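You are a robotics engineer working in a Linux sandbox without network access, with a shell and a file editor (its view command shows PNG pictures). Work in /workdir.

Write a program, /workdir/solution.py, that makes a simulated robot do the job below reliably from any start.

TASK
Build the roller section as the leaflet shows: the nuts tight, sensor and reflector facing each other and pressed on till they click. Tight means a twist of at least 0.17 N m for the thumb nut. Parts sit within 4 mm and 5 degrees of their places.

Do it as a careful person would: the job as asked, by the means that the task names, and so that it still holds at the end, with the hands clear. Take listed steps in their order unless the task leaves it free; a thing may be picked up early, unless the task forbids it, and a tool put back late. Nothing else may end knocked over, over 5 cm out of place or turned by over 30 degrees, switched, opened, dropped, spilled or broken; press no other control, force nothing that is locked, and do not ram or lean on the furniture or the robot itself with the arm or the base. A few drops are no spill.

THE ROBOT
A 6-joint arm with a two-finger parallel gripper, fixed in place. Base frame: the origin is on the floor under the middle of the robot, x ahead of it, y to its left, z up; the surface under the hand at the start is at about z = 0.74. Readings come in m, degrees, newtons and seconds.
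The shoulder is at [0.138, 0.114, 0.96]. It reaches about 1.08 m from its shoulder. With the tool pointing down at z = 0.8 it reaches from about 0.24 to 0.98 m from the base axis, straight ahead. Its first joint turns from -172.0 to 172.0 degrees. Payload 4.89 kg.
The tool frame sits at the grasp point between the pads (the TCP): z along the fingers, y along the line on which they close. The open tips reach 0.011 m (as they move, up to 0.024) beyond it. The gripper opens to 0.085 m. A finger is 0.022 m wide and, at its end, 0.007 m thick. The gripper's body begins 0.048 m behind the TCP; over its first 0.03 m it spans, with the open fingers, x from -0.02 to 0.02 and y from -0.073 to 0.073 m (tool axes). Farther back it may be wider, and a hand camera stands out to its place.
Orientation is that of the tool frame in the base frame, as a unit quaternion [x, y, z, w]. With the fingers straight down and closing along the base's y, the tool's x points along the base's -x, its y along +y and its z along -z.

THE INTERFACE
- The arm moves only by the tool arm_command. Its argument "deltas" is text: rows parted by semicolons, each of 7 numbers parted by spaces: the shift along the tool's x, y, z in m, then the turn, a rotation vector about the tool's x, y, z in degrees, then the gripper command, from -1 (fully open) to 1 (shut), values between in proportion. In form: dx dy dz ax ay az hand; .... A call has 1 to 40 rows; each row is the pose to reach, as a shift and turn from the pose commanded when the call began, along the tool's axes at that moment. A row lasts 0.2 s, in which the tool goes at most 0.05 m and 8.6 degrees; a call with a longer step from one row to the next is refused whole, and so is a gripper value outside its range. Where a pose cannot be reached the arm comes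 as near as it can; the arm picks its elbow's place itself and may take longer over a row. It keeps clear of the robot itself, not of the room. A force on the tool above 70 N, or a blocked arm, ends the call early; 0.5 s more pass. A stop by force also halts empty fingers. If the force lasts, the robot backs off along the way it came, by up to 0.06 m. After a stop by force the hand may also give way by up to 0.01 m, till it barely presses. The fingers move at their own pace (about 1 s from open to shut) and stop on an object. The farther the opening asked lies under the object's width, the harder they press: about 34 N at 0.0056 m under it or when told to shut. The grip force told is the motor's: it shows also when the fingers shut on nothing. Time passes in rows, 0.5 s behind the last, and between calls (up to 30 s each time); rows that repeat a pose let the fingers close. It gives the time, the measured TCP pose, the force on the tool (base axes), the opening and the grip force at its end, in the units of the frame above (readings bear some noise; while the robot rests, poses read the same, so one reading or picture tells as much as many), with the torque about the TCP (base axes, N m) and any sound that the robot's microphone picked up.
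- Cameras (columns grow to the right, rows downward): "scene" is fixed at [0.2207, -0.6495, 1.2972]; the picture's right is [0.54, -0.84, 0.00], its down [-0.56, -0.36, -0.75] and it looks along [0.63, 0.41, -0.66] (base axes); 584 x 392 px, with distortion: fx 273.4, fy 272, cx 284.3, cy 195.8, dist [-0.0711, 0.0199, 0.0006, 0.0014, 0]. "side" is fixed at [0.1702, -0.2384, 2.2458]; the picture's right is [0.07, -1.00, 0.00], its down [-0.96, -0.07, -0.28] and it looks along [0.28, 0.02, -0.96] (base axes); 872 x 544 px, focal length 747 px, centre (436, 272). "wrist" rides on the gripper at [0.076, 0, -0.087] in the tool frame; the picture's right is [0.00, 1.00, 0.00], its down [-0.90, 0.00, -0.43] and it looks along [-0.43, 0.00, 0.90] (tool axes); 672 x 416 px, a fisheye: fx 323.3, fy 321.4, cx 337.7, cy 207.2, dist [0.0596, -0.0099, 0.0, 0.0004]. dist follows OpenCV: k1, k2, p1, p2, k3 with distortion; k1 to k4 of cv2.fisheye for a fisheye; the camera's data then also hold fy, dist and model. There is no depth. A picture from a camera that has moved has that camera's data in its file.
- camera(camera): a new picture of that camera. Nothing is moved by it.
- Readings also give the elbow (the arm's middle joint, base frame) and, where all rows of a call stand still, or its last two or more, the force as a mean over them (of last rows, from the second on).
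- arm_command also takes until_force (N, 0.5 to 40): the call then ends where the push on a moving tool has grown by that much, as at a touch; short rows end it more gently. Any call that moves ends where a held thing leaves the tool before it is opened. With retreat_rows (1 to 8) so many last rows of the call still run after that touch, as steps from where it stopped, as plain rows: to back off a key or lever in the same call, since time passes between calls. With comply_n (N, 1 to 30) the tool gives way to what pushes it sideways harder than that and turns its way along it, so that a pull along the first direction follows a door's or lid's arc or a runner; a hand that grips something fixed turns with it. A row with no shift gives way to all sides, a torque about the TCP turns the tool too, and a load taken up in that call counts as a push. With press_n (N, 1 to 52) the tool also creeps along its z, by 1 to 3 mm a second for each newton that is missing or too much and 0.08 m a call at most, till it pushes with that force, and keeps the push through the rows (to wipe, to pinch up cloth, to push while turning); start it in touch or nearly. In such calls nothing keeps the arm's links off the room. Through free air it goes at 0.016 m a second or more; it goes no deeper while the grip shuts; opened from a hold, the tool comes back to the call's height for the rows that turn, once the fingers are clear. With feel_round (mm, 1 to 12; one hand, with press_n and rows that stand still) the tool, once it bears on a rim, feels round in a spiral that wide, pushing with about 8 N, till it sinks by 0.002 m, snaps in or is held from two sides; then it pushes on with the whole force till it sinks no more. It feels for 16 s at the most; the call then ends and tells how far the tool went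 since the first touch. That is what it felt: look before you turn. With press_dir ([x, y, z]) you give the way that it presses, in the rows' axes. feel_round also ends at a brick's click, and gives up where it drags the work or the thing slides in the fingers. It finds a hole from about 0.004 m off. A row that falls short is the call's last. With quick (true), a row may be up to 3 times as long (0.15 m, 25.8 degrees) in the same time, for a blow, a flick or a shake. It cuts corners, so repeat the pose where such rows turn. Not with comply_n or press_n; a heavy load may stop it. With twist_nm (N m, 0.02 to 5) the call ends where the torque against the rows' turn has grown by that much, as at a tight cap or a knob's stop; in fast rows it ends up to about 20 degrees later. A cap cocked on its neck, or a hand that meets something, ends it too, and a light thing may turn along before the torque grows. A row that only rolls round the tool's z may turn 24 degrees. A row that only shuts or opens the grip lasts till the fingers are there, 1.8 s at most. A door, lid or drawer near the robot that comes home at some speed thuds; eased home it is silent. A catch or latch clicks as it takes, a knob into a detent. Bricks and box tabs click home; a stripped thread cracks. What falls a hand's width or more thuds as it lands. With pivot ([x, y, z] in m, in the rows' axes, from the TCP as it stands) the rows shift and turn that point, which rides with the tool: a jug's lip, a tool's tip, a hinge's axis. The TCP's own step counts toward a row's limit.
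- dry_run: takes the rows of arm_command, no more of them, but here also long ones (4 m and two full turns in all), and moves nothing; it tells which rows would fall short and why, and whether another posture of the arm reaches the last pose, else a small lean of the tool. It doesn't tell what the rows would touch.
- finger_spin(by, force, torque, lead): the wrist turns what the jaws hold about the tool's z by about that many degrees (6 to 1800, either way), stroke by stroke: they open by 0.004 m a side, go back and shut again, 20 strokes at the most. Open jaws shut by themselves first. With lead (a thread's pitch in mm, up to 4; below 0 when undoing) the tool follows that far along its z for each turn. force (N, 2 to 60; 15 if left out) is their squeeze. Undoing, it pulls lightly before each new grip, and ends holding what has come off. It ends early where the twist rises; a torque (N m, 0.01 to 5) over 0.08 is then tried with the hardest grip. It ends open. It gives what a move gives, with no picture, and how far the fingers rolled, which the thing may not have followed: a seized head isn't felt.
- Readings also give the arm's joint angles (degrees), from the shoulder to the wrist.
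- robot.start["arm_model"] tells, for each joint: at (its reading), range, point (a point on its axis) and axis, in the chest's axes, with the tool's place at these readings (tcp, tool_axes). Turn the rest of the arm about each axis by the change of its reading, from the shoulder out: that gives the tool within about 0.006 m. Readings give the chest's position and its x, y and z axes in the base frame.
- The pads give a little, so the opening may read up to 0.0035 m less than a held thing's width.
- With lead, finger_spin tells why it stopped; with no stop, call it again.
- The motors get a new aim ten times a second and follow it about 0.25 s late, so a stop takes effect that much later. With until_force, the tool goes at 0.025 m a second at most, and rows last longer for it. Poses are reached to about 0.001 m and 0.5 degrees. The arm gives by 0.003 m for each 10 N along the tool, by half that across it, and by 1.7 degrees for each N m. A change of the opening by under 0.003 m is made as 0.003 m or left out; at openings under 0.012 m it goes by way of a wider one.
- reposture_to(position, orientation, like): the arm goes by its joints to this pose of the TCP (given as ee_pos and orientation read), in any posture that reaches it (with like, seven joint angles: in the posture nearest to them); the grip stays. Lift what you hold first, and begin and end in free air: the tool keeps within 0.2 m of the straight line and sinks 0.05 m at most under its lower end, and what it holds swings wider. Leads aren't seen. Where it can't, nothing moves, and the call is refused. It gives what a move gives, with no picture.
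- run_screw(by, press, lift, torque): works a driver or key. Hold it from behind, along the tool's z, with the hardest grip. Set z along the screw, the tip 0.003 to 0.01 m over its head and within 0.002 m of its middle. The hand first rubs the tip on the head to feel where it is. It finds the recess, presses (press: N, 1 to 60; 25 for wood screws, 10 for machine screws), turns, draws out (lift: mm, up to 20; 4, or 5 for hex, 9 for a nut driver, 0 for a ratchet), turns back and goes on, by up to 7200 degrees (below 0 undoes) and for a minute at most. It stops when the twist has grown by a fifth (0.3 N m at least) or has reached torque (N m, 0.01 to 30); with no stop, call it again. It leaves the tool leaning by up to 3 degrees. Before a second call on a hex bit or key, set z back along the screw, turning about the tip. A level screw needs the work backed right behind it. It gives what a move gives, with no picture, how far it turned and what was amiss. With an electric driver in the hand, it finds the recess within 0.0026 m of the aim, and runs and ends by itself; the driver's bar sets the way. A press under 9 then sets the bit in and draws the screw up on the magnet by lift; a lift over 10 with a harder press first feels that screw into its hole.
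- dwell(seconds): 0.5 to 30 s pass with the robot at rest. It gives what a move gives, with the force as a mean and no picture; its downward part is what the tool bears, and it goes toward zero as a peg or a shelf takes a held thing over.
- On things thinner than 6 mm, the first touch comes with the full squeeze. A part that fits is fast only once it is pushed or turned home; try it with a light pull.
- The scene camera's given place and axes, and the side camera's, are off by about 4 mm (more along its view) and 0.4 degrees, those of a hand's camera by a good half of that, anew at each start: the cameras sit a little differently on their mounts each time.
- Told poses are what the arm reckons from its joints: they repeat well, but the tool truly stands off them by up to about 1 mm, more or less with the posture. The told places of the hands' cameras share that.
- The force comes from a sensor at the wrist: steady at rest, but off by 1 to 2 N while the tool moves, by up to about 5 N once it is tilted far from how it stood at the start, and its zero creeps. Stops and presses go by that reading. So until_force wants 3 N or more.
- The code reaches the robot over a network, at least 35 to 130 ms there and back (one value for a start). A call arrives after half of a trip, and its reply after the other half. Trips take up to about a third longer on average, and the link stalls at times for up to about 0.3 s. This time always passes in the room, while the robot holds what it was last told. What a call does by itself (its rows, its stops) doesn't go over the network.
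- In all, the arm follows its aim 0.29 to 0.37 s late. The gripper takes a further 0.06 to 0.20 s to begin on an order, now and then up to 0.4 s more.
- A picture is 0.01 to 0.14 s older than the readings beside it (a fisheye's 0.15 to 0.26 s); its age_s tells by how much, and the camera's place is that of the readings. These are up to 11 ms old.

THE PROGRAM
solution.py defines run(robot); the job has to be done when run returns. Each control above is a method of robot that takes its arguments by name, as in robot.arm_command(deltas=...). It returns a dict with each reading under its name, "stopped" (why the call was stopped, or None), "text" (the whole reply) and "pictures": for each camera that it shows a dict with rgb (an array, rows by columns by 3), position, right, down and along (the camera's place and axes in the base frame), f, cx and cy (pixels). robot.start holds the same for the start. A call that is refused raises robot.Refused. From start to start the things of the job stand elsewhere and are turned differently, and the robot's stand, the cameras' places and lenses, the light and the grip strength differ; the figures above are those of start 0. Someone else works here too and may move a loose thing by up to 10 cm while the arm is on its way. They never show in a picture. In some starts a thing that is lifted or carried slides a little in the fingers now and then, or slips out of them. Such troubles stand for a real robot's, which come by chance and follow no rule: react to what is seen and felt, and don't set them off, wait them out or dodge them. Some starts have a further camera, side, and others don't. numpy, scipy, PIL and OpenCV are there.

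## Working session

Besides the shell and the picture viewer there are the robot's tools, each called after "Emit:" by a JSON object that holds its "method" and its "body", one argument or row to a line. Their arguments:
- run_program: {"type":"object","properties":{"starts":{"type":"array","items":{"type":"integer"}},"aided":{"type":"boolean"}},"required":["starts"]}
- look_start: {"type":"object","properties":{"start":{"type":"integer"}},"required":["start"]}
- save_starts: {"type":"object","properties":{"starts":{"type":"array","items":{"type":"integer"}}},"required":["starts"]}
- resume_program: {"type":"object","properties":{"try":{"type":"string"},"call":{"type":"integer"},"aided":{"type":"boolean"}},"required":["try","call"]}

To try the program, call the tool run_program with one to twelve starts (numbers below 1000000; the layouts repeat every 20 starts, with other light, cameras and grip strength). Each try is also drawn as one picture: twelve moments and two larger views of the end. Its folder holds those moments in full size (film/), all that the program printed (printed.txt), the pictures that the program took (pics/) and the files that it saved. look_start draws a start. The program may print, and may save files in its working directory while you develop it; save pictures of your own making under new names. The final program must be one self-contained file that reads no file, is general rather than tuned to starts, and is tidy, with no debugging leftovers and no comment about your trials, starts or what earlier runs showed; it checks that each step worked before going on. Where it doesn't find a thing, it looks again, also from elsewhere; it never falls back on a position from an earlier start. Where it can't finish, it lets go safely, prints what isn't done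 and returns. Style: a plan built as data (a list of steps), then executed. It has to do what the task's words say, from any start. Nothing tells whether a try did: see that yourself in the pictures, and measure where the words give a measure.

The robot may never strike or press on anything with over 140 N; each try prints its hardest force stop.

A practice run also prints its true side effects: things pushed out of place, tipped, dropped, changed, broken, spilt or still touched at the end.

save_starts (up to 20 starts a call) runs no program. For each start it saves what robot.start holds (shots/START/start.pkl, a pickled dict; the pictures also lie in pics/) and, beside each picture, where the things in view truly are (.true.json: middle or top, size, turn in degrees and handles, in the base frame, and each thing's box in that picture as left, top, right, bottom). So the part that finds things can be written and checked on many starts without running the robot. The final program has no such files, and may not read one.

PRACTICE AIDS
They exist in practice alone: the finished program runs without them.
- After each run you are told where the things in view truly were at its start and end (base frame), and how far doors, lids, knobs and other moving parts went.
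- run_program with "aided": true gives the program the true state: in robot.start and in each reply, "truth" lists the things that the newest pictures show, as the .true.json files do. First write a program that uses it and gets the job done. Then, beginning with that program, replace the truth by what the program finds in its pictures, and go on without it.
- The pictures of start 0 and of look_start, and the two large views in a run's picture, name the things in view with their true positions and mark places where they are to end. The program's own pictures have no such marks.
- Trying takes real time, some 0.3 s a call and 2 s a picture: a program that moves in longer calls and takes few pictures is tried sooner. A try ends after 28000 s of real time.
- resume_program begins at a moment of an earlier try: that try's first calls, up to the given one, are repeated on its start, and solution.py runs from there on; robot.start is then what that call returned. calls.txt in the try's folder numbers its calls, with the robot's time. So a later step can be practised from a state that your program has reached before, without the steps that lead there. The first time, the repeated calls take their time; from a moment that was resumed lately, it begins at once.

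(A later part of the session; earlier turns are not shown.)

```bash
cd /workdir && ls && wc -l src/*.py && ls dev runs | head -100
```

```text
__pycache__
dev
pics
runs
shots
solution.py
src
start0
v
   83 src/a_geometry.py
  110 src/b_shapes.py
  118 src/c_parts.py
  185 src/d_view.py
  115 src/e_fit.py
  183 src/f_find.py
  147 src/g_arm.py
  233 src/h_scene.py
  306 src/i_worker.py
  198 src/j_job.py
 1678 total
dev:
base.py
col.py
core.py
drop.py
e1.py
e2.py
e3.py
e4.py
e5.py
e6.py
e7.py
frame_fit.pkl
leaf.py
leaf2.py
log.py
meas.py
meas2.py
mk
mkres
mont.py
nospin.py
plot.py
src_013
st
t_find.py
t_frame.py
t_frame2.py
t_held.py
t_lead.py
t_leaf.py
t_model.py
t_model2.py
t_nut.py
t_nut2.py
t_plan.py
t_roll.py
t_sens.py
t_show.py
t_steel.py
tools.py
tr
tt.py

runs:
002_start0
003_start16
004_start7
005_start21
005_start22
005_start23
005_start24
005_start25
005_start28
005_start29
005_start31
005_start35
005_start37
005_start38
005_start39
006_start0
007_start0
008_start0
009_start0
010_start0
011_start0
011_start3
011_start6
011_start8
012_start0
012_start1
012_start18
012_start2
012_start3
012_start4
012_start5
012_start8
013_start1
013_start10
013_start11
013_start12
013_start13
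013_start14
013_start18
013_start2
013_start4
013_start5
013_start8
013_start9
014_start9
015_start8
016_start10
016_start11
016_start18
016_start5
017_start10
017_start3
017_start6
017_start7
018_start6
```

```bash
cd /workdir && cat src/a_geometry.py src/b_shapes.py src/c_parts.py
```

```text
"""Builds the roller section: rollers, side guides, thumb nuts, beam sensor and reflector.

Everything is found with the wrist camera, by fitting the parts' drawings to the edges in its
pictures. The job is a list of steps (make_plan), each of which checks its own result.
"""
import copy
import itertools
import math
from dataclasses import dataclass, field

import cv2
import numpy as np
from scipy.spatial.transform import Rotation

MM = 1e-3
X, Y, Z = np.eye(3)


# ---------------------------------------------------------------- poses (4 x 4, metres, degrees)

def shift(x=0.0, y=0.0, z=0.0):
    pose = np.eye(4)
    pose[:3, 3] = x, y, z
    return pose


def turn(axis, degrees):
    pose = np.eye(4)
    pose[:3, :3] = cv2.Rodrigues(np.asarray(axis, float) * math.radians(degrees))[0]
    return pose


def twist(step):
    """The pose for a shift (step[:3]) and a rotation vector in radians (step[3:])."""
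    pose = shift(*step[:3])
    pose[:3, :3] = cv2.Rodrigues(np.array(step[3:6], float))[0]
    return pose


def untwist(pose):
    return np.r_[pose[:3, 3], Rotation.from_matrix(pose[:3, :3]).as_rotvec()]


def inverse(pose):
    result = np.eye(4)
    result[:3, :3] = pose[:3, :3].T
    result[:3, 3] = -pose[:3, :3].T @ pose[:3, 3]
    return result


def apply(pose, points):
    return np.asarray(points, float) @ pose[:3, :3].T + pose[:3, 3]


def flat(point, yaw=0.0):
    return shift(*point) @ turn(Z, yaw)


def raised(pose, height):
    return shift(z=height) @ pose


def heading(vector):
    return math.degrees(math.atan2(vector[1], vector[0]))


def wrap(degrees, period=360.0):
    return (degrees + period / 2) % period - period / 2


def gap(a, b):
    """Distance and angle between two poses."""
    step = untwist(inverse(a) @ b)
    return np.linalg.norm(step[:3]), math.degrees(np.linalg.norm(step[3:]))


def unit(vectors):
    return vectors / (np.linalg.norm(vectors, axis=-1, keepdims=True) + 1e-12)


def hand_pose(point, yaw=0.0, lean=0.0):
    """Fingers down at point, the camera behind them as seen along yaw, the tips leaning forward."""
    return flat(point, yaw) @ turn(Y, 180.0 - lean)


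# ---------------------------------------------------------------- shapes

def prism(outline, axis, low, high):
    """A convex solid: an anticlockwise outline (mm) drawn out along an axis, as planes and edges."""
    u, v = (axis + 1) % 3, (axis + 2) % 3
    ends = np.zeros((2, len(outline), 3))
    ends[:, :, [u, v]] = outline
    ends[0, :, axis], ends[1, :, axis] = low, high
    ends *= MM
    along = np.eye(3)[axis]
    normals = np.vstack([unit(np.cross(np.roll(ends[0], -1, 0) - ends[0], along)), -along, along])
    offsets = (normals * np.vstack([ends[0], ends[0, 0], ends[1, 0]])).sum(1)
    edges = [(end[i - 1], end[i]) for end in ends for i in range(len(outline))] + list(zip(*ends))
    return normals, offsets, edges


def box(x0, x1, y0, y1, z0, z1):
    return prism([(x0, y0), (x1, y0), (x1, y1), (x0, y1)], 2, z0, z1)


def disc(radius, centre=(0, 0), corners=16):
    angles = np.arange(corners) * 2 * math.pi / corners
    return np.c_[np.cos(angles), np.sin(angles)] * radius + centre


class Shape:
    """A part's drawing: solids that hide things, and points along the edges that pictures show."""

    def __init__(self, solids=(), rods=(), holes=(), spacing=2.0):
        """Rods are (axis, centre, radius, low, high), holes (axis, centre, radius, level), in mm."""
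        self.rods = rods
        self.axis = None if solids else np.eye(3)[rods[0][0]]
        self.spacing = spacing * MM
        bodies = list(solids) + [prism(disc(r, c, 12), axis, low, high) for axis, c, r, low, high in rods]
        most = max(len(body[1]) for body in bodies)
        self.normals = np.array([np.resize(body[0], (most, 3)) for body in bodies])
        self.offsets = np.array([np.resize(body[1], most) for body in bodies])
        corners = [np.reshape(body[2], (-1, 3)) for body in bodies]
        self.corners = np.unique(np.vstack(corners), axis=0)
        self.low, self.high = np.array([c.min(0) for c in corners]), np.array([c.max(0) for c in corners])
        self.hull = np.vstack([self.corners] + [self._line(a, b, 0.008)[0] for body in bodies for a, b in body[2]])
        pieces = [self._creases(a, b) for solid in solids for a, b in solid[2]]
        rims = [(axis, c, r, level) for axis, c, r, low, high in rods for level in (low, high)]
        pieces += [self._rim(*rim) for rim in rims + list(holes)]
        self.points, self.tangents = (np.vstack(column) for column in zip(*pieces))

    def _line(self, a, b, spacing=None):
        count = max(1, int(np.linalg.norm(b - a) / (spacing or self.spacing)))
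        points = a + (np.arange(count)[:, None] + 0.5) / count * (b - a)
        return points, np.tile(unit(b - a), (count, 1))

    def _creases(self, a, b):
        """The part of a solid's edge that is still an edge once the solids are joined."""
        points, tangents = self._line(a, b)
        across = np.linalg.svd(tangents[:1])[2][1:]
        ring = disc(0.1 * MM, corners=24) @ cv2.Rodrigues(0.07 * Z)[0][:2, :2] @ across
        filled = self.holds((points[:, None] + ring).reshape(-1, 3)).reshape(len(points), -1).sum(1)
        keep = (abs(filled - 12) > 2) & (filled < 22)
        return points[keep], tangents[keep]

    def _rim(self, axis, centre, radius, level):
        u, v = (axis + 1) % 3, (axis + 2) % 3
        circle = disc(1.0, corners=max(20, int(2 * math.pi * radius * MM / self.spacing)))
        points, tangents = np.zeros((2, len(circle), 3))
        points[:, [u, v]], points[:, axis] = circle * radius + centre, level
        tangents[:, [v, u]] = circle * (1, -1)
        return points * MM, tangents

    def holds(self, points, margin=0.0):
        near = (points[:, None] > self.low - margin) & (points[:, None] < self.high + margin)
        which, solid = np.nonzero(near.all(2))
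        depth = (self.normals[solid] * points[which, None]).sum(2) - self.offsets[solid]
        return np.bincount(which, depth.max(1, initial=-1) < margin, len(points)) > 0

    def depths(self, points, eye, margin=0.0):
        """For each point, the share of the way from eye to it that is clear of this shape."""
        rays = points - eye + 1e-10
        enter, leave = 0.0, 1.0
        for k in range(3):
            first = np.outer(1 / rays[:, k], self.low[:, k] - margin - eye[k])
            second = np.outer(1 / rays[:, k], self.high[:, k] + margin - eye[k])
            enter = np.maximum(enter, np.minimum(first, second))
            leave = np.minimum(leave, np.maximum(first, second))
        which, solid = np.nonzero(enter < leave)
        slope = np.einsum('nfk,nk->nf', self.normals[solid], rays[which]) + 1e-14
        crossing = (self.offsets + margin - self.normals @ eye)[solid] / slope
        enter = np.where(slope < 0, crossing, 0.0).max(1, initial=0.0)
        leave = np.where(slope > 0, crossing, 1.0).min(1, initial=1.0)
        depths = np.ones(len(points))
        np.minimum.at(depths, which[enter < leave], enter[enter < leave])
        return depths

    def edges(self, eye):
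        """Points and directions of the edges and outlines that can be seen from eye."""
        pieces = [(self.points, self.tangents)]
        for axis, centre, radius, low, high in self.rods:
            u, v = (axis + 1) % 3, (axis + 2) % 3
            towards = eye[[u, v]] / MM - centre
            if np.linalg.norm(towards) > 1.2 * radius:
                spread = math.acos(radius / np.linalg.norm(towards))
                for angle in math.atan2(towards[1], towards[0]) + np.array([-spread, spread]):
                    ends = np.zeros((2, 3))
                    ends[:, [u, v]] = np.add(centre, [radius * math.cos(angle), radius * math.sin(angle)])
                    ends[:, axis] = low, high
                    pieces.append(self._line(*ends * MM))
        points, tangents = (np.vstack(column) for column in zip(*pieces))
        seen = self.depths(points, eye, -0.12 * MM) == 1
        return points[seen], tangents[seen]


# ---------------------------------------------------------------- the kit (mm, in each part's own axes)
# The frame's x runs along its rails, its y towards the yellow peg, its z up from the bench.

SLOTS = (-100, -50, 0, 50, 100)
BRAKE_SLOT = 50
STUDS = [(x, y) for y in (-93, 93) for x in (-130, 130)]
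RAIL_TOP, STUD_TOP, AXLE_LEVEL, BAR_TOP, PEG_TOP, PEG_Y = 47, 61.5, 39, 12, 25.5, 124
FLANGE, RACK_LEVEL = 6, 24
ROLLER_STEPS = ((15, 77.6), (14.95, 81), (4.1, 96.3))


def frame_shape():
    solids = [box(-17.8, 17.8, -139.7, 139.7, 1, BAR_TOP), box(-147.7, -112, -103, 103, 1, BAR_TOP),
              box(112, 147.7, -103, 103, 1, BAR_TOP), box(-5.8, 5.8, PEG_Y - 5.8, PEG_Y + 5.8, BAR_TOP, PEG_TOP),
              box(-10.8, 10.8, -PEG_Y - 2.8, -PEG_Y + 2.8, BAR_TOP, PEG_TOP)]
    cuts = [-147.7] + [x + half for x in SLOTS for half in (-4.5, 4.5)] + [147.7]
    for y0, y1 in ((-103, -83), (83, 103)):
        solids.append(box(cuts[0], cuts[-1], y0, y1, BAR_TOP, 35))
        for a, b in zip(cuts[::2], cuts[1::2]):
            first, last = a + (1.6 if a > cuts[0] else 0), b - (1.6 if b < cuts[-1] else 0)
            solids.append(prism([(35, a), (43.5, a), (RAIL_TOP, first), (RAIL_TOP, last), (43.5, b), (35, b)],
                                1, y0, y1))
    return Shape(solids, [(2, stud, 2.3, RAIL_TOP, STUD_TOP) for stud in STUDS], spacing=3)


def rack_shape(rollers):
    cuts = [-122.5] + [x + half for x in SLOTS for half in (-6, 6)] + [122.5]
    solids = [box(-115, 115, -85, 85, 0, 4)]
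    for y0, y1 in ((-97, -85), (85, 97)):
        solids += [box(cuts[0], cuts[-1], y0, y1, 0, 20)]
        solids += [box(a, b, y0, y1, 20, 26) for a, b in zip(cuts[::2], cuts[1::2])]
    rods = [(1, (RACK_LEVEL, x), radius, -half, half) for x in rollers for radius, half in ROLLER_STEPS]
    return Shape(solids, rods, spacing=3)


FRAME = frame_shape()
RACK, FULL_RACK = rack_shape(()), rack_shape(SLOTS)
LEAFLET = Shape([prism([(-96, 0), (96, 0), (40, 265)], 0, -210, 210)], spacing=6)
LEAFLET_FOOT = Shape([box(-210, 210, -96, -66, 0, 1)])
ROLLER = Shape(rods=[(1, (0, 0), radius, -half, half) for radius, half in ROLLER_STEPS])
GUIDE = Shape([box(-145, 145, -10, 10, 0.4, FLANGE),
               prism([(FLANGE, -94.7), (30.1, -80), (30.1, 80), (FLANGE, 94.7)], 1, -10, -4.9)],
              holes=[(2, (x, 0), 3.6, FLANGE) for x in (-130, 130)])
NUT = Shape(rods=[(2, (0, 0), 12.5, 5.3, 15.7), (2, (0, 0), 7.7, 0.2, 5.3)],
            holes=[(2, (0, 0), 2.9, level) for level in (0.2, 15.7)], spacing=1)
SENSOR = Shape([box(-16.8, 16.8, -13.6, 13.6, 0, 20), box(-8.9, 8.9, -8.9, 8.9, 20, 58.5),
                box(-14.4, 14.4, -11.3, 11.1, 58.5, 89.8)], [(1, (73.4, 0), 9.7, -13.5, -11.3)], spacing=1.2)
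REFLECTOR = Shape([box(-17.8, 17.8, -13.7, 13.7, 0, 19.3), box(-8.8, 8.8, -5.1, 5.1, 19.3, 56.6),
                   box(-19.6, 19.6, -5.2, 5, 56.6, 91.7), box(-17.2, 17.2, 5, 6.3, 58.8, 89.6)], spacing=1.2)


@dataclass
class Site:
    """Where a part can be gripped: a point and a line across it (its own axes), with sizes in mm.

    The finger tips go past the point by depth, but stay over the bench by floor. The camera
    should be on the side that outlook points to, where it sees an end of the part.
    """
    point: tuple
    across: np.ndarray
    width: float
    depth: float
    cost: float = 0.0
    floor: float = 2.0
    rolls: tuple = (0,)
    outlook: tuple = (0, 0, 0)


@dataclass(eq=False)
class Kind:
    """A kind of thing: its drawing, its colour, the ways it can rest and the faces that tell them apart.

    Turns are those about the upright that leave its footprint much the same when it stands.
    """
    name: str
    shape: Shape
    colour: str
    rests: tuple = (np.eye(4),)
    yaw_step: float = 3.0
    turns: tuple = (0, 180)
    marks: tuple = ()
    sites: tuple = ()

    def resting(self, rest):
        """Its pose when it rests that way with its middle over the origin."""
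        corners = apply(rest, self.shape.corners)
        middle = (corners.min(0) + corners.max(0)) / 2
        return shift(-middle[0], -middle[1], -corners[:, 2].min()) @ rest


def post_kind(name, shape, colour, face, tilts, head, foot, neck):
    """Sensor and reflector: a head on a foot. Tilts tell how it lies on its faces and on its sides."""
    rests = (np.eye(4), turn(X, tilts[0]), turn(X, -tilts[1]),
             turn(X, tilts[2]) @ turn(Z, 90), turn(X, tilts[2]) @ turn(Z, -90))
    marks = tuple(((0, side * head[1] / 2, 74), side * Y, colour, side != face) for side in (1, -1))
    sites = (Site((0, 0, 70), X, head[0], 9), Site((0, 0.75 * face, 70), Y, head[1], 9, 12),
             Site((0, 0, 10), X, foot[0], 9, 20), Site((0, 0, 10), Y, foot[1], 9, 20),
             Site((0, 0, 10), Z, 19.6, -neck, 30))
    return Kind(name, shape, colour, rests, 10.0, (0, 90, 180, 270), marks, sites)


THE_FRAME = Kind('frame', FRAME, 'grey',
                 marks=tuple(((0, side * PEG_Y, PEG_TOP), Z, 'yellow', side > 0) for side in (1, -1)))
THE_RACK = Kind('rack', FULL_RACK, 'solid')
THE_LEAFLET = Kind('leaflet', LEAFLET, 'solid')
ROLLER_SITES = tuple(Site((0, y, 0), X, width, depth, abs(y) + 12 - depth, outlook=y * Y) for y, width, depth in
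                     [(y, 30, depth) for y in (0, -25, 25, -50, 50) for depth in (12, 5)] + [(-94, 8, 5), (94, 8, 5)])
BRAKE_ROLLER = Kind('brake roller', ROLLER, 'green', turns=(0,), sites=ROLLER_SITES)
STEEL_ROLLER = Kind('steel roller', ROLLER, 'steel', turns=(0,), sites=ROLLER_SITES)
SIDE_GUIDE = Kind('side guide', GUIDE, 'blue', (np.eye(4), turn(X, 90)), 2.0,
                  sites=tuple(Site((x, -7.5, 20), Y, 5, 10.5, abs(abs(x) - 45) / 2, 8, (0, 15, -15, 28, -28), x * X)
                              for x in (-45, 45, -60, 60, -25, 25, 0)))
THUMB_NUT = Kind('thumb nut', NUT, 'dark', (np.eye(4), turn(X, 90), turn(X, 180)), 15.0, (0,),
                 sites=tuple(Site((0, 0, 10), turn(Z, yaw)[:3, 0], 25, 7.5) for yaw in range(0, 180, 15)))
BEAM_SENSOR = post_kind('sensor', SENSOR, 'yellow', -1, (90, 91.4, 91.9), (30, 25.6), (34, 28), 13.5)
THE_REFLECTOR = post_kind('reflector', REFLECTOR, 'red', 1, (96.5, 96, 88), (39.5, 11.4), (36, 28), 11.5)
```

```bash
cd /workdir && cat src/d_view.py src/e_fit.py
```

```text
# ---------------------------------------------------------------- pictures

# The left finger's outline in the wrist picture (columns from the middle, rows) by the opening.
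FINGER_OPENINGS = (0.0, 0.040, 0.085)
FINGER_OUTLINES = np.array([
    [(0, 236), (0, 280), (0, 345), (0, 420), (258, 420), (100, 307), (42, 303), (35, 252), (18, 236)],
    [(48, 239), (46, 278), (63, 345), (60, 420), (279, 420), (166, 307), (106, 300), (94, 260), (68, 239)],
    [(110, 254), (103, 290), (128, 355), (96, 420), (303, 420), (246, 326), (172, 316), (158, 283), (131, 254)]])


class View:
    """A wrist picture with the place it was taken from."""

    def __init__(self, picture, opening, mount, bench_colour=None):
        self.rgb = np.ascontiguousarray(picture['rgb'])
        self.told = shift(*picture['position'])
        axes = np.array([picture['right'], picture['down'], picture['along']]).T
        self.told[:3, :3] = Rotation.from_matrix(axes).as_matrix()
        self.pose = self.told @ mount
        self.focal = np.array([picture['f'], picture['fy']])
        self.centre = np.array([picture['cx'], picture['cy']])
        self.lens = np.array(picture['dist'], float)
        self.soft = np.sqrt(cv2.GaussianBlur(self.rgb.astype(np.float32), (0, 0), 0.7) + 6.0)
        self.clear = self._clear_of_hand(opening)
        logs = np.log(cv2.GaussianBlur(self.rgb.astype(np.float32), (0, 0), 1.0) + 8)
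        tones = np.dstack([logs[..., 0] - logs[..., 1], logs[..., 2] - logs[..., 1], logs.mean(2)])
        warmth = tones[..., 0] - tones[..., 1]
        bench = tones[self.clear & (tones[..., 0] > 0.05) & (warmth > 0.25) & (warmth < 1.1)]
        self.bench_colour = np.median(bench, axis=0) if bench_colour is None else bench_colour
        self.colours = self._colours(*np.moveaxis(tones - self.bench_colour, 2, 0))

    @staticmethod
    def _colours(red, blue, light):
        """Masks by colour, from the tones against those of the bench, which shadows leave alone."""
        grey = (blue - red > 0.24) & (red > -0.5) & (red < 0.0) & (blue > 0.07) & (blue < 0.55)
        return dict(solid=np.hypot(red, blue) > 0.16, grey=grey, steel=grey & (light > -0.4),
                    dark=grey & (light < -0.2), black=light < -1.0,
                    blue=(red < -0.3) & (blue > 0.47), green=(red < -0.5) & (blue < 0.15),
                    yellow=(blue < -0.3) & (abs(red) < 0.4), red=(red > 0.28) & (blue > -0.05))

    def _clear_of_hand(self, opening):
        rows, columns = self.rgb.shape[:2]
        outline = np.apply_along_axis(lambda v: np.interp(opening, FINGER_OPENINGS, v), 0, FINGER_OUTLINES)
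        hand = np.zeros((rows, columns), np.uint8)
        for side in (-1, 1):
            cv2.fillPoly(hand, [np.int32(outline * (side, 1) + (self.centre[0], 0))], 1)
        hand[394:, 200:-200] = 1
        hand = cv2.dilate(hand, cv2.getStructuringElement(cv2.MORPH_ELLIPSE, (19, 19)))
        v, u = np.mgrid[:rows, :columns]
        clear = (hand == 0) & (np.hypot(u - self.centre[0], v - self.centre[1]) < 368)
        clear[:3] = clear[-3:] = clear[:, :3] = clear[:, -3:] = False
        return clear

    @property
    def eye(self):
        return self.pose[:3, 3]

    def _bend(self, angle):
        return angle * (1 + np.polyval(np.r_[self.lens[::-1], 0], angle * angle))

    def pixels(self, local):
        """Where points given in the camera's own axes show."""
        radius = np.hypot(local[..., 0], local[..., 1]) + 1e-12
        scale = self._bend(np.minimum(np.arctan2(radius, local[..., 2]), 1.6)) / radius
        return self.centre + self.focal * local[..., :2] * scale[..., None]

    def project(self, points):
        return self.pixels(apply(inverse(self.pose), points))

    def on_level(self, pixels, level):
        """The points at that height which the pixels show."""
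        offset = (np.asarray(pixels, float) - self.centre) / self.focal
        radius = np.linalg.norm(offset, axis=-1, keepdims=True) + 1e-12
        angles = np.linspace(0, 1.6, 400)
        angle = np.interp(radius, self._bend(angles), angles)
        rays = np.concatenate([offset / radius * np.sin(angle), np.cos(angle)], -1) @ self.pose[:3, :3].T
        return self.eye + rays * (level - self.eye[2]) / np.minimum(rays[..., 2:], -1e-3)

    def shows(self, pixels, colour=None):
        mask = self.clear & self.colours[colour] if colour else self.clear
        return sample(mask.view(np.uint8), pixels, cv2.INTER_NEAREST) > 0

    def grain(self, point):
        """How much of a thing at that point one pixel covers."""
        return np.linalg.norm(point - self.eye) / self.focal[0]


def sample(image, pixels, mode=cv2.INTER_LINEAR):
    """The image's values at an array of pixel positions; zero outside the picture."""
    listed = np.float32(pixels).reshape(-1, 2)
    grid = np.zeros((len(listed) // 1024 + 1, 1024, 2), np.float32)
    grid.reshape(-1, 2)[:len(listed)] = listed
    values = cv2.remap(image, grid, None, mode).reshape(-1, *image.shape[2:])
    return values[:len(listed)].reshape(*pixels.shape[:-1], *image.shape[2:])


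@dataclass
class Matches:
    """Points of a drawing, each with the edge found in a picture along its normal."""
    points: np.ndarray
    normals: np.ndarray
    targets: np.ndarray
    weights: np.ndarray

    def errors(self, view, seen_from):
        """Pixel errors if the part has the pose seen_from in the camera's axes."""
        return (view.pixels(apply(seen_from, self.points)) * self.normals).sum(1) - self.targets


def covers(shape, pose, view, points, margin=0.0):
    """Which of the points the thing hides from the camera."""
    local = inverse(pose)
    return shape.depths(apply(local, points), apply(local, view.eye), margin) < 1


def without(view, things):
    """The view with what it shows of those things left out."""
    rows, columns = view.clear.shape
    pixels = np.dstack(np.meshgrid(np.arange(0.5, columns, 2), np.arange(0.5, rows, 2)))
    shown = np.zeros(pixels.shape[:2], np.uint8)
    for shape, pose in things:
        ends = view.on_level(pixels, apply(pose, shape.corners)[:, 2].min())
        shown |= covers(shape, pose, view, ends.reshape(-1, 3), 2 * MM).reshape(shown.shape)
    rest = copy.copy(view)
    rest.clear = view.clear & (cv2.resize(shown, (columns, rows)) == 0)
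    return rest


def visible_edges(view, shape, pose, hidden_by):
    """Points on the thing's visible edges, with their pixels and the edges' directions there."""
    points, tangents = shape.edges(apply(inverse(pose), view.eye))
    seen = view.shows(view.project(apply(pose, points)))
    for other, place in hidden_by:
        seen[seen] = ~covers(other, place, view, apply(pose, points[seen]), 0.7 * MM)
    pixels = view.project(apply(pose, points))
    along = view.project(apply(pose, points + tangents * 0.2 * MM)) - pixels
    seen &= np.linalg.norm(along, axis=1) > 0.03
    return points[seen], pixels[seen], unit(along[seen])


def match_outline(view, shape, pose, reach, hidden_by=()):
    """For each point of the outline, the nearest place across it where the bare bench begins."""
    points, pixels, along = visible_edges(view, shape, pose, hidden_by)
    normals = along[:, ::-1] * (1, -1)
    level = apply(pose, shape.corners)[:, 2].min() - 0.01
    ahead, behind = (covers(shape, pose, view, view.on_level(pixels + k * normals, level)) for k in (2, -2))
    normals[ahead] *= -1
    steps = np.arange(-reach, reach + 1)
    lines = pixels[:, None] + steps[:, None] * normals[:, None]
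    solid = view.shows(lines, 'solid')
    merit = (solid[:, :-1] & ~solid[:, 1:] & view.shows(lines[:, 1:])) / (1 + abs(steps[:-1]))
    weights = 1.0 * ((ahead != behind) & merit.any(1))
    return Matches(points, normals, (pixels * normals).sum(1) + steps[merit.argmax(1)], weights)


def match_edges(view, shape, pose, reach, hidden_by=(), floor=0.12):
    """For each visible edge point, the clearest edge within reach pixels across it."""
    points, pixels, along = visible_edges(view, shape, pose, hidden_by)
    normals = along[:, ::-1] * (1, -1)
    steps = np.arange(-reach - 1.5, reach + 1.6, 0.5)
    lines = pixels[:, None] + steps[:, None] * normals[:, None]
    profile = sum(sample(view.soft, lines + k * along[:, None], cv2.INTER_CUBIC) for k in (-1.2, 0, 1.2)) / 3
    slope = np.sqrt(((profile[:, 2:] - profile[:, :-2]) ** 2).mean(2)) * view.shows(lines[:, 1:-1])
    before, at, after, steps = slope[:, :-2], slope[:, 1:-1], slope[:, 2:], steps[2:-2]
    peaks = (at >= before) & (at > after) & (np.minimum(before, after) > 0) & (at > floor)
    merit = peaks * np.sqrt(at) * np.exp(-0.5 * (steps / (0.6 * reach)) ** 2)
    best = np.arange(len(points)), merit.argmax(1)
    before, at, after = before[best], at[best], after[best]
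    offset = steps[best[1]] + 0.25 * (after - before) / np.maximum(2 * at - before - after, 1e-6)
    weights = peaks[best] * np.minimum(at / (5 * floor), 1.0)
    return Matches(points, normals, (pixels * normals).sum(1) + offset * peaks[best], weights)


def solve(errors, start, weights, spread, scale, rounds=4):
    """Robust least squares; spread tells how far each unknown is expected to be from zero."""
    values = np.array(start, float)
    prior = np.diag(1 / np.square(spread))
    for _ in range(rounds):
        error = errors(values)
        slopes = np.array([errors(values + step) - error for step in np.eye(len(values)) * 1e-6]) / 1e-6
        weighted = slopes * weights / (1 + (error / scale) ** 2) ** 2
        values -= np.linalg.solve(weighted @ slopes.T + prior, weighted @ error + prior @ values)
    return values


# ---------------------------------------------------------------- fitting drawings to pictures

# How far a fit may move a thing: along x, y, z (m) and about them (radians).
ON_BENCH = (0.02, 0.02, 0.0003, 0.001, 0.001, 0.2)
ON_THINGS = (0.01, 0.01, 0.005, 0.1, 0.1, 0.2)
ON_SEAT = (0.003, 0.003, 0.002, 0.02, 0.02, 0.05)
ON_STUD = (0.001, 0.001, 0.001, 0.001, 0.001, 0.001)
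FRAME_PLAY = (0.005, 0.005, 0.0005, 0.002, 0.002, 0.03)
HELD_STILL = (0.002, 0.001, 0.0007, 0.006, 0.01, 0.006)
HELD_SLID = (0.01, 0.001, 0.01, 0.006, 0.1, 0.006)


@dataclass
class Fit:
    """A pose, the share of the drawing's edges that the pictures bear out, and that share where it is least."""
    pose: np.ndarray
    support: float
    firmness: float


def middle_of(shape, pose):
    return apply(pose, (shape.corners.min(0) + shape.corners.max(0)) / 2)


def fit(shape, pose, views, spread=ON_BENCH, pivot=None, hidden_by=(), search=0.003, outline=0.0):
    """Moves a pose onto the pictures' edges, as far as spread allows along and about the pivot's axes.

    It looks for edges up to search away, and before that for the thing's outline up to outline away.
    """
    pivot = shift(*middle_of(shape, pose)) if pivot is None else pivot
    base, values = inverse(pivot) @ pose, np.zeros(6)
    eyes = [inverse(view.pose) @ pivot for view in views]
    grain = min(view.grain(pivot[:3, 3]) for view in views)
    widest = np.clip(search / grain, 3.0, 16.0)
    stages = [(match_outline, max(4, round(outline / grain * part))) for part in (1, 0.7, 0.4) if outline]
    stages += [(match_edges, round(2 * reach) / 2) for reach in np.geomspace(widest, 1.5, 2 + int(widest ** 0.5))]
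    for matcher, reach in stages + stages[-1:]:
        matches = [matcher(view, shape, pose, reach, hidden_by) for view in views]
        weights = np.concatenate([match.weights for match in matches])

        def errors(step):
            moved = twist(step) @ base
            return np.concatenate([m.errors(view, eye @ moved) for m, view, eye in zip(matches, views, eyes)])

        values = solve(errors, values, 0.3 * weights / reach, spread, 0.8 * reach, rounds=3)
        pose = pivot @ twist(values) @ base
    close = np.minimum(3 * weights, 1) * np.exp(-0.5 * (errors(values) / math.hypot(0.55, 0.17 * MM / grain)) ** 2)
    ways = unit(np.array([errors(values + step) - errors(values) for step in np.eye(6)[:3] * 1e-5]).T)[:, :2]
    shares = np.linalg.eigvals(np.linalg.solve(ways.T @ ways + 2 * np.eye(2), ways.T * close @ ways))
    if shape.axis is not None:
        pose = pose @ turn(shape.axis, math.degrees(untwist(inverse(pose) @ pivot @ base)[3:] @ shape.axis))
    return Fit(pose, close.sum() / (len(close) + 10), shares.real.min())


def calibrate(views, pose, mount):
    """The camera's true seat on the hand, and the frame's pose, from several views of the bare frame."""
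    values = np.r_[untwist(mount), np.zeros(4)]
    spread = (0.003, 0.003, 0.004, 0.005, 0.005, 0.005, 0.02, 0.02, 0.0001, 0.1)

    def frame_at(step):
        return pose @ flat(step[6:9], math.degrees(step[9]))

    for reach in (6, 4, 3, 2, 1.5, 1.5):
        matches = [match_edges(view, FRAME, frame_at(values), reach) for view in views]

        def errors(step):
            seat, frame = twist(step), frame_at(step)
            return np.concatenate([m.errors(view, inverse(view.told @ seat) @ frame)
                                   for m, view in zip(matches, views)])

        weights = np.concatenate([match.weights for match in matches])
        values = solve(errors, values, 0.05 * weights / reach, spread, 0.7 * reach)
        for view in views:
            view.pose = view.told @ twist(values)
    return twist(values), frame_at(values)


def likeness(kind, pose, views, hidden_by=()):
    """How well the thing's outline, at that pose, encloses its colour in the pictures: 0 to 1."""
    right = wrong = own = 0.0
    for view in views:
        outline = np.clip(view.project(apply(pose, kind.shape.points)), 0, view.clear.shape[::-1])
        grain = view.grain(middle_of(kind.shape, pose))
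        rim = max(4 * MM, 4 * grain)
        low, high = outline.min(0) - 1.5 * rim / grain, outline.max(0) + 1.5 * rim / grain
        pitch = max(1, round(np.prod(high - low) ** 0.5 / 70))
        pixels = np.mgrid[int(low[0]):int(high[0]):pitch, int(low[1]):int(high[1]):pitch].reshape(2, -1).T
        ends = view.on_level(pixels, apply(pose, kind.shape.corners)[:, 2].min() - rim)
        seen = view.shows(pixels) & covers(kind.shape, pose, view, ends, rim)
        for shape, place in hidden_by:
            ends_above = view.on_level(pixels[seen], middle_of(kind.shape, pose)[2])
            seen[seen] = ~covers(shape, place, view, ends_above, grain)
        pixels, ends = pixels[seen], ends[seen]
        inside = covers(kind.shape, pose, view, ends, -min(grain, 1.5 * MM))
        outside = ~covers(kind.shape, pose, view, ends, grain)
        coloured = view.shows(pixels, kind.colour)
        filled = coloured | view.shows(pixels, 'solid') | view.shows(pixels, 'black')
        right += pitch ** 2 * (inside & filled).sum()
        wrong += pitch ** 2 * ((inside & ~filled) | (outside & coloured)).sum()
        own += pitch ** 2 * (inside & coloured).sum()
    return min(right, 2.5 * own) / (right + wrong + 10)


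def marks_agree(kind, pose, views):
    """Whether the faces that show have the colour they should have."""
    votes = 0
    for point, normal, colour, coloured in kind.marks:
        point = apply(pose, np.array([point]) * MM)
        for view in views:
            pixel = view.project(point)
            if unit(view.eye - point[0]) @ pose[:3, :3] @ normal > 0.35 and view.shows(pixel)[0]:
                votes += 1 if view.shows(pixel, colour)[0] == coloured else -1
    return votes >= 0
```

```bash
cd /workdir && cat src/f_find.py src/g_arm.py
```

```text
# ---------------------------------------------------------------- finding things

CELL = 0.0025


def plan_grid(low, high, level):
    x, y = np.meshgrid(np.arange(low[0], high[0], CELL), np.arange(low[1], high[1], CELL), indexing='ij')
    return np.dstack([x, y, np.full_like(x, level)])


def edge_maps(image, floor):
    """Where the image has edges: the cosine and the sine of twice their angle."""
    down, right = (np.atleast_3d(cv2.Sobel(image, -1, *order)) / 8 for order in ((0, 1), (1, 0)))
    energy = (down ** 2 + right ** 2).mean(2) + floor ** 2
    return [(down ** 2 - right ** 2).mean(2) / energy, 2 * (down * right).mean(2) / energy]


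def plan_of(views, grid, colours):
    """Maps from above: for each colour 1 where it lies, -1 where it doesn't, 0 where unseen; then the edges."""
    maps, total = np.zeros((len(colours) + 2, *grid.shape[:2]), np.float32), 1e-3
    for view in views:
        pixels = view.project(grid)
        weight = unit(view.eye - grid)[..., 2] ** 8 * view.shows(pixels)
        edges = edge_maps(sample(cv2.GaussianBlur(view.soft, (0, 0), 1.0), pixels), 0.25)
        maps += weight * np.array([2 * view.shows(pixels, colour) - 1 for colour in colours] + edges)
        total = total + weight
    return np.float32(maps / total)


def tops(things, points):
    """The height of the uppermost of the things over each point, or else that of the point."""
    eye = points.reshape(-1, 3).mean(0) + 50 * Z
    depths = [shape.depths(apply(inverse(pose), points.reshape(-1, 3)), apply(inverse(pose), eye))
              for shape, pose in things]
    return eye[2] + np.min(depths, 0).reshape(points.shape[:-1]) * (points[..., 2] - eye[2])


def stencils(shape, pose, yaws):
    """For each yaw, weights for the thing's footprint, for a rim round it and for its outline's edges."""
    size = int(np.linalg.norm(apply(pose, shape.corners)[:, :2], axis=1).max() / CELL) + 5
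    grid = plan_grid([-size * CELL] * 2, [(size + 0.5) * CELL] * 2, -0.002)
    footprint = np.float32(tops([(shape, pose)], grid) > -0.001)
    widened = cv2.dilate(footprint, cv2.getStructuringElement(cv2.MORPH_ELLIPSE, (7, 7)))
    for yaw in yaws:
        rotation = cv2.getRotationMatrix2D((size, size), yaw, 1.0)
        inside, rim = (cv2.warpAffine(part, rotation, part.shape) for part in (footprint, widened - footprint))
        edges = edge_maps(cv2.GaussianBlur(inside, (0, 0), 0.6), 0.25)
        yield [inside / inside.sum(), rim / rim.sum(), *(edges / np.hypot(*edges).sum())]


def candidates(kind, rest, views, area, level, count, taken=(), shape=None, yaws=None):
    """The places (flat poses) within the area where the thing's footprint suits the maps best."""
    shape = shape or kind.shape
    yaws = np.arange(0, 180, kind.yaw_step) if yaws is None else yaws
    corners = apply(rest, shape.corners)
    border = np.linalg.norm(corners[:, :2], axis=1).max() + 0.01
    grid = plan_grid(area[0] - border, area[1] + border, level + 0.5 * corners[:, 2].max())
    own, solid, *edges = plan_of(views, grid, (kind.colour, 'solid'))
    layers = [(own + solid) / 2, -0.7 * own, *edges]
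    merit = np.array([sum(cv2.filter2D(layer, -1, weights, borderType=cv2.BORDER_CONSTANT)
                          for layer, weights in zip(layers, stencil)) for stencil in stencils(shape, rest, yaws)])
    best = merit.max(0) * ((grid[..., :2] >= area[0]) & (grid[..., :2] <= area[1])).all(2)
    best *= (cv2.dilate(own, np.ones((7, 7))) > 0) | (shape is FRAME)
    for other, place in taken:
        best[best > 0.6] *= ~other.holds(apply(inverse(place), grid[best > 0.6]), 0.003)
    found = []
    while len(found) < count and best.max() > 0.6:
        cell = np.unravel_index(best.argmax(), best.shape)
        found.append(flat((*grid[cell][:2], level), yaws[merit[:, cell[0], cell[1]].argmax()]))
        local = apply(inverse(found[-1] @ rest), grid.reshape(-1, 3))
        near = shape.holds(local, 0.012 if shape is not ROLLER else -0.005).reshape(best.shape)
        best[near | (np.linalg.norm(grid - grid[cell], axis=2) < 0.015)] = 0
    return found


def dropped(shape, pose, things, bench):
    """The pose that the thing comes to when it sinks straight down onto the other things."""
    middle, points = middle_of(shape, pose), apply(pose, shape.hull)
    floor = tops(things, points * (1, 1, 0) + bench * Z)
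    ups = unit(np.mgrid[-0.6:0.61:0.03, -0.6:0.61:0.03, 1:2].reshape(3, -1).T)
    heights = (floor - ups @ (points - middle).T).max(1)
    best = np.argmin(heights + 0.002 * np.linalg.norm(ups[:, :2], axis=1))
    tilt = turn(unit(np.cross(ups[best], Z)), math.degrees(math.acos(min(1.0, ups[best, 2]))))
    return shift(*middle[:2], heights[best]) @ tilt @ shift(*-middle) @ pose


@dataclass
class Sighting:
    pose: np.ndarray
    merit: float
    likeness: float
    support: float
    firmness: float

    @property
    def sure(self):
        return self.likeness > 0.65 and self.support > 0.45 and self.firmness > 0.3


def best_views(views, shape, pose, count=3):
    """The views that show most of the thing, from close by and from above."""
    points = apply(pose, shape.points[::5])
    worth = [(view.shows(view.project(points)) * unit(view.eye - points)[:, 2] ** 2).mean()
             / view.grain(points.mean(0)) for view in views]
    return [views[i] for i in np.argsort(worth)[::-1][:count] if worth[i] >= 0.5 * max(worth)]


def judge(kind, pose, views, hidden_by=(), **options):
    """Fits a guess to the pictures and rates the result."""
    views = best_views(views, kind.shape, pose)
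    result = fit(kind.shape, pose, views, hidden_by=hidden_by, **options)
    alike = likeness(kind, result.pose, views, hidden_by)
    merit = (alike + result.support) * (1.0 if marks_agree(kind, result.pose, views) else 0.7)
    return Sighting(result.pose, merit, alike, result.support, result.firmness)


def guesses(kind, views, area, level, count, taken):
    """For each likely place at that level, the poses that a thing of the kind could have there."""
    for standing, turns in ((True, kind.turns), (False, (0, 180))):
        rests = [kind.resting(rest) for rest in kind.rests if (abs(rest[2, 2]) > 0.9) == standing]
        for place in candidates(kind, rests[0], views, area, level, count, taken) if rests else ():
            yield [place @ turn(Z, yaw) @ rest for rest in rests for yaw in turns]


def ranked(sightings):
    return sorted(sightings, key=lambda sighting: -sighting.merit)


def find(kind, views, area, bench, count, things=()):
    """Sightings of things of a kind that rest on the bench within the area, the likeliest first."""
    return ranked(ranked(judge(kind, pose, views, things, outline=0.012) for pose in poses)[0]
                  for poses in guesses(kind, views, area, bench, count, things))


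def find_fallen(kind, views, area, bench, count, things):
    """Sightings of things of a kind that lie on or against other things, the likeliest first."""
    alike = [thing for thing in things if thing[0] is LEAFLET or (kind is STEEL_ROLLER and thing[0] is not RACK)]
    masked, sightings = [without(view, alike) for view in views], []
    for height in (0.008, 0.025, 0.045):
        for poses in guesses(kind, masked, area, bench + height, count, things):
            rests = [dropped(kind.shape, pose, things, bench) for pose in poses]
            sightings += ranked(judge(kind, rest, views, things, spread=ON_THINGS, search=0.007)
                                for rest, pose in zip(rests, poses)
                                if middle_of(kind.shape, rest)[2] > middle_of(kind.shape, pose)[2] - height + 0.002)[:1]
    return ranked(sightings)


def polish(kind, seen, views, things):
    """The best sighting that can be had by starting from poses all round one of a fallen thing."""
    for _ in range(2):
        middle = shift(*middle_of(kind.shape, seen.pose))
        nudges = [twist(step) for step in np.vstack([np.eye(6), -np.eye(6)]) * np.repeat((0.006, 0.05), 3)]
        seen = ranked([seen] + [judge(kind, middle @ nudge @ inverse(middle) @ seen.pose, views, things,
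                                      spread=ON_THINGS) for nudge in nudges])[0]
    return seen


def find_bench(views, level):
    """The corners of the bench's top."""
    grid = plan_grid((0.15, -1.0), (1.4, 1.0), level)
    _, labels, sizes, _ = cv2.connectedComponentsWithStats(np.uint8(plan_of(views, grid, ('solid',))[0] < -0.5))
    top = grid[labels == 1 + sizes[1:, cv2.CC_STAT_AREA].argmax(), :2]
    return np.percentile(top, (0.3, 99.7), axis=0)


def find_leaflet(views, area, bench):
    """The leaflet, by the lower edge of its sheet, which faces the robot."""
    places = candidates(THE_LEAFLET, np.eye(4), views, area + [(0.15, 0.2), (-0.05, -0.2)], bench, 6,
                        shape=LEAFLET_FOOT, yaws=np.arange(-135, -44, 3))
    sightings = [judge(THE_LEAFLET, place, views, search=0.006, outline=0.03) for place in places]
    return sorted(sightings, key=lambda sighting: -sighting.support)


def find_rack(views, area, bench):
    """The full rack, by the brake roller that lies in one of its slots."""
    seat = shift(z=RACK_LEVEL * MM)
    sightings = []
    for place in candidates(BRAKE_ROLLER, seat, views, area, bench, 2):
        place = judge(BRAKE_ROLLER, place @ seat, views, search=0.008).pose @ inverse(seat)
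        sightings += [judge(THE_RACK, place @ shift(x * MM), views, outline=0.006) for x in SLOTS]
    return ranked(sightings)


# ---------------------------------------------------------------- the arm

FULL_OPENING = 0.085
CAMERA = np.array([0.076, 0.0, -0.087])
CAMERA_TILT = 25.4


def tip_reach(opening):
    """How far the finger tips stand beyond the TCP."""
    return 0.0572 * math.sqrt(1 - (opening / 0.1143 - 0.1) ** 2) - 0.0329


class Kinematics:
    """Joint angles and wrist places for a tool pose, in the posture that the arm starts in."""

    def __init__(self, start):
        model = start['arm_model']
        points, side = np.array(model['point']), np.array(model['axis'][1])
        self.base = points[0] + start['chest position']
        self.upper, self.fore = (np.linalg.norm(np.cross(points[b] - points[a], side)) for a, b in ((1, 3), (3, 4)))
        self.link = abs((points[6] - points[5]) @ model['axis'][5])
        self.offset = side @ (points[6] - points[0])
        self.hand = (model['tcp'] - points[5]) @ model['tool_axes'][2]
        self.limits = np.array(model['range'])[[0, 1, 3, 4, 5, 6]]

    def solve(self, pose):
        """The six angles and the places of elbow and wrist joints, or None beyond the arm's length."""
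        fingers = pose[:3, 2]
        wrist = pose[:3, 3] - self.hand * fingers - self.base
        pan = math.atan2(wrist[1], wrist[0]) - math.asin(min(1.0, self.offset / math.hypot(*wrist[:2])))
        out, side = np.array([math.cos(pan), math.sin(pan), 0]), np.array([-math.sin(pan), math.cos(pan), 0])
        across = unit(np.cross(side, fingers))
        second = wrist + self.link * across
        ahead, up = second @ out, second[2]
        cosine = (ahead ** 2 + up ** 2 - self.upper ** 2 - self.fore ** 2) / (2 * self.upper * self.fore)
        if abs(cosine) >= 1:
            return None
        elbow = math.acos(cosine)
        shoulder = math.atan2(ahead, up) - math.atan2(self.fore * math.sin(elbow), self.upper + self.fore * cosine)
        pitch = shoulder + elbow - math.atan2(across[2], -across @ out)
        roll = math.atan2(-across @ pose[:3, 1], across @ pose[:3, 0])
        angles = np.degrees([pan, shoulder, elbow, pitch, math.acos(side @ fingers), roll])
        joint = self.upper * (out * math.sin(shoulder) + Z * math.cos(shoulder))
        return angles, self.base + np.array([joint, second - side * self.offset, second, wrist])

    def reaches(self, pose, margin=1.0):
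        """Whether the pose is well inside the joints' ranges and away from stretched postures."""
        solution = self.solve(pose)
        if solution is None:
            return False
        room = np.minimum(solution[0] - self.limits[:, 0], self.limits[:, 1] - solution[0])
        return bool((room > margin * np.array([5, 5, 16, 8, 5, 4])).all() and 22 < solution[0][4] < 158)

    def line(self, start, goal, step=0.04, swing=7.5):
        """Poses along a straight way that turns the wrist round the side on which it has room."""
        ends = []
        for pose in (start, goal):
            axis = np.cross(-Z, pose[:3, 2])
            lean = unit(axis) * math.atan2(np.linalg.norm(axis), -pose[2, 2])
            yaw = heading(-(twist(np.r_[0, 0, 0, -lean]) @ pose)[:3, 0])
            solution = self.solve(pose)
            near = solution[0][0] - solution[0][5] if solution else ends[0][6] if ends else yaw
            ends.append(np.r_[pose[:3, 3], lean, near + wrap(yaw - near)])
        change = ends[1] - ends[0]
        angle = math.hypot(math.degrees(np.linalg.norm(change[3:6])), change[6])
        count = max(1, math.ceil(max(np.linalg.norm(change[:3]) / step, angle / swing) - 1e-6))
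        values = ends[0] + np.arange(1, count + 1)[:, None] / count * change
        return [twist(v[:6]) @ hand_pose((0, 0, 0), v[6]) for v in values]


class Setback(Exception):
    """Something went wrong that another attempt may mend."""


class Arm:
    """Moves the tool to poses in the base frame and keeps the latest readings."""

    def __init__(self, robot):
        self.robot = robot
        self.kinematics = Kinematics(robot.start)
        self.jaws = -1.0
        self.holding = 0.0
        self.sounds = ''
        self.take(robot.start)

    def take(self, reply):
        self.reply = reply
        self.pose = shift(*reply['ee_pos'])
        self.pose[:3, :3] = Rotation.from_quat(reply['orientation']).as_matrix()
        self.opening = reply['opening']
        self.force = np.array(reply.get('mean force', reply['contact_force']))
        self.sounds += str(reply.get('heard', ''))
        if self.opening < self.holding - 0.0035 or 'left the tool' in str(reply.get('stopped')):
            self.holding = 0.0
            raise Setback('the part slipped out of the fingers')
        return reply

    def send(self, poses, **options):
        """Runs one row for each pose; tells whether the arm went all the way without a stop."""
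        origin = self.pose
        for first in range(0, len(poses), 40):
            batch = poses[first:first + 40]
            steps = [untwist(inverse(origin) @ pose) for pose in batch]
            rows = '; '.join(' '.join('%.5f' % v for v in (*s[:3], *np.degrees(s[3:]), self.jaws)) for s in steps)
            if self.take(self.robot.arm_command(deltas=rows, **options))['stopped']:
                return False
            origin = batch[-1]
        return gap(self.pose, origin)[0] < 0.01

    def path(self, waypoints, **pace):
        poses = [self.pose]
        for waypoint in waypoints:
            poses += self.kinematics.line(poses[-1], waypoint, **pace)
        return poses[1:]

    def move(self, *waypoints, step=0.04, swing=7.5, **options):
        poses = self.path(waypoints, step=step, swing=swing)
        return self.send(poses + poses[-1:] * 2, **options)

    def feel(self, way, force):
        """Goes slowly by that shift; tells whether it got there without a touch."""
        count = math.ceil(np.linalg.norm(way) / 0.002)
        return self.send([shift(*way * k / count) @ self.pose for k in range(1, count + 1)], until_force=force)

    def settle(self, goal, within, degrees, point=np.zeros(3)):
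        """Brings a point of the tool to its place at the goal pose, closer than the arm's own steps do.

        Those steps vary a little in size, so that each small swing out and back ends somewhere else.
        """
        for _ in range(24):
            askew = np.degrees(untwist(goal @ inverse(self.pose))[3:])
            miss = apply(goal, point) - apply(self.pose, point)
            if abs(askew[2]) > degrees or np.linalg.norm(askew[:2]) > 0.55:
                target, swing = goal, goal @ turn(Z, 1.0)
            elif np.linalg.norm(miss[:2]) > within or abs(miss[2]) > 1.2 * MM:
                target = shift(*miss) @ self.pose
                swing = shift(1.5 * MM, 1.5 * MM) @ target
            else:
                return
            self.send([swing, target, target])

    def set_opening(self, opening):
        self.holding = 0.0
        self.jaws = float(np.clip(1 - 2 * opening / FULL_OPENING, -1, 1))
        self.send([self.pose])
```

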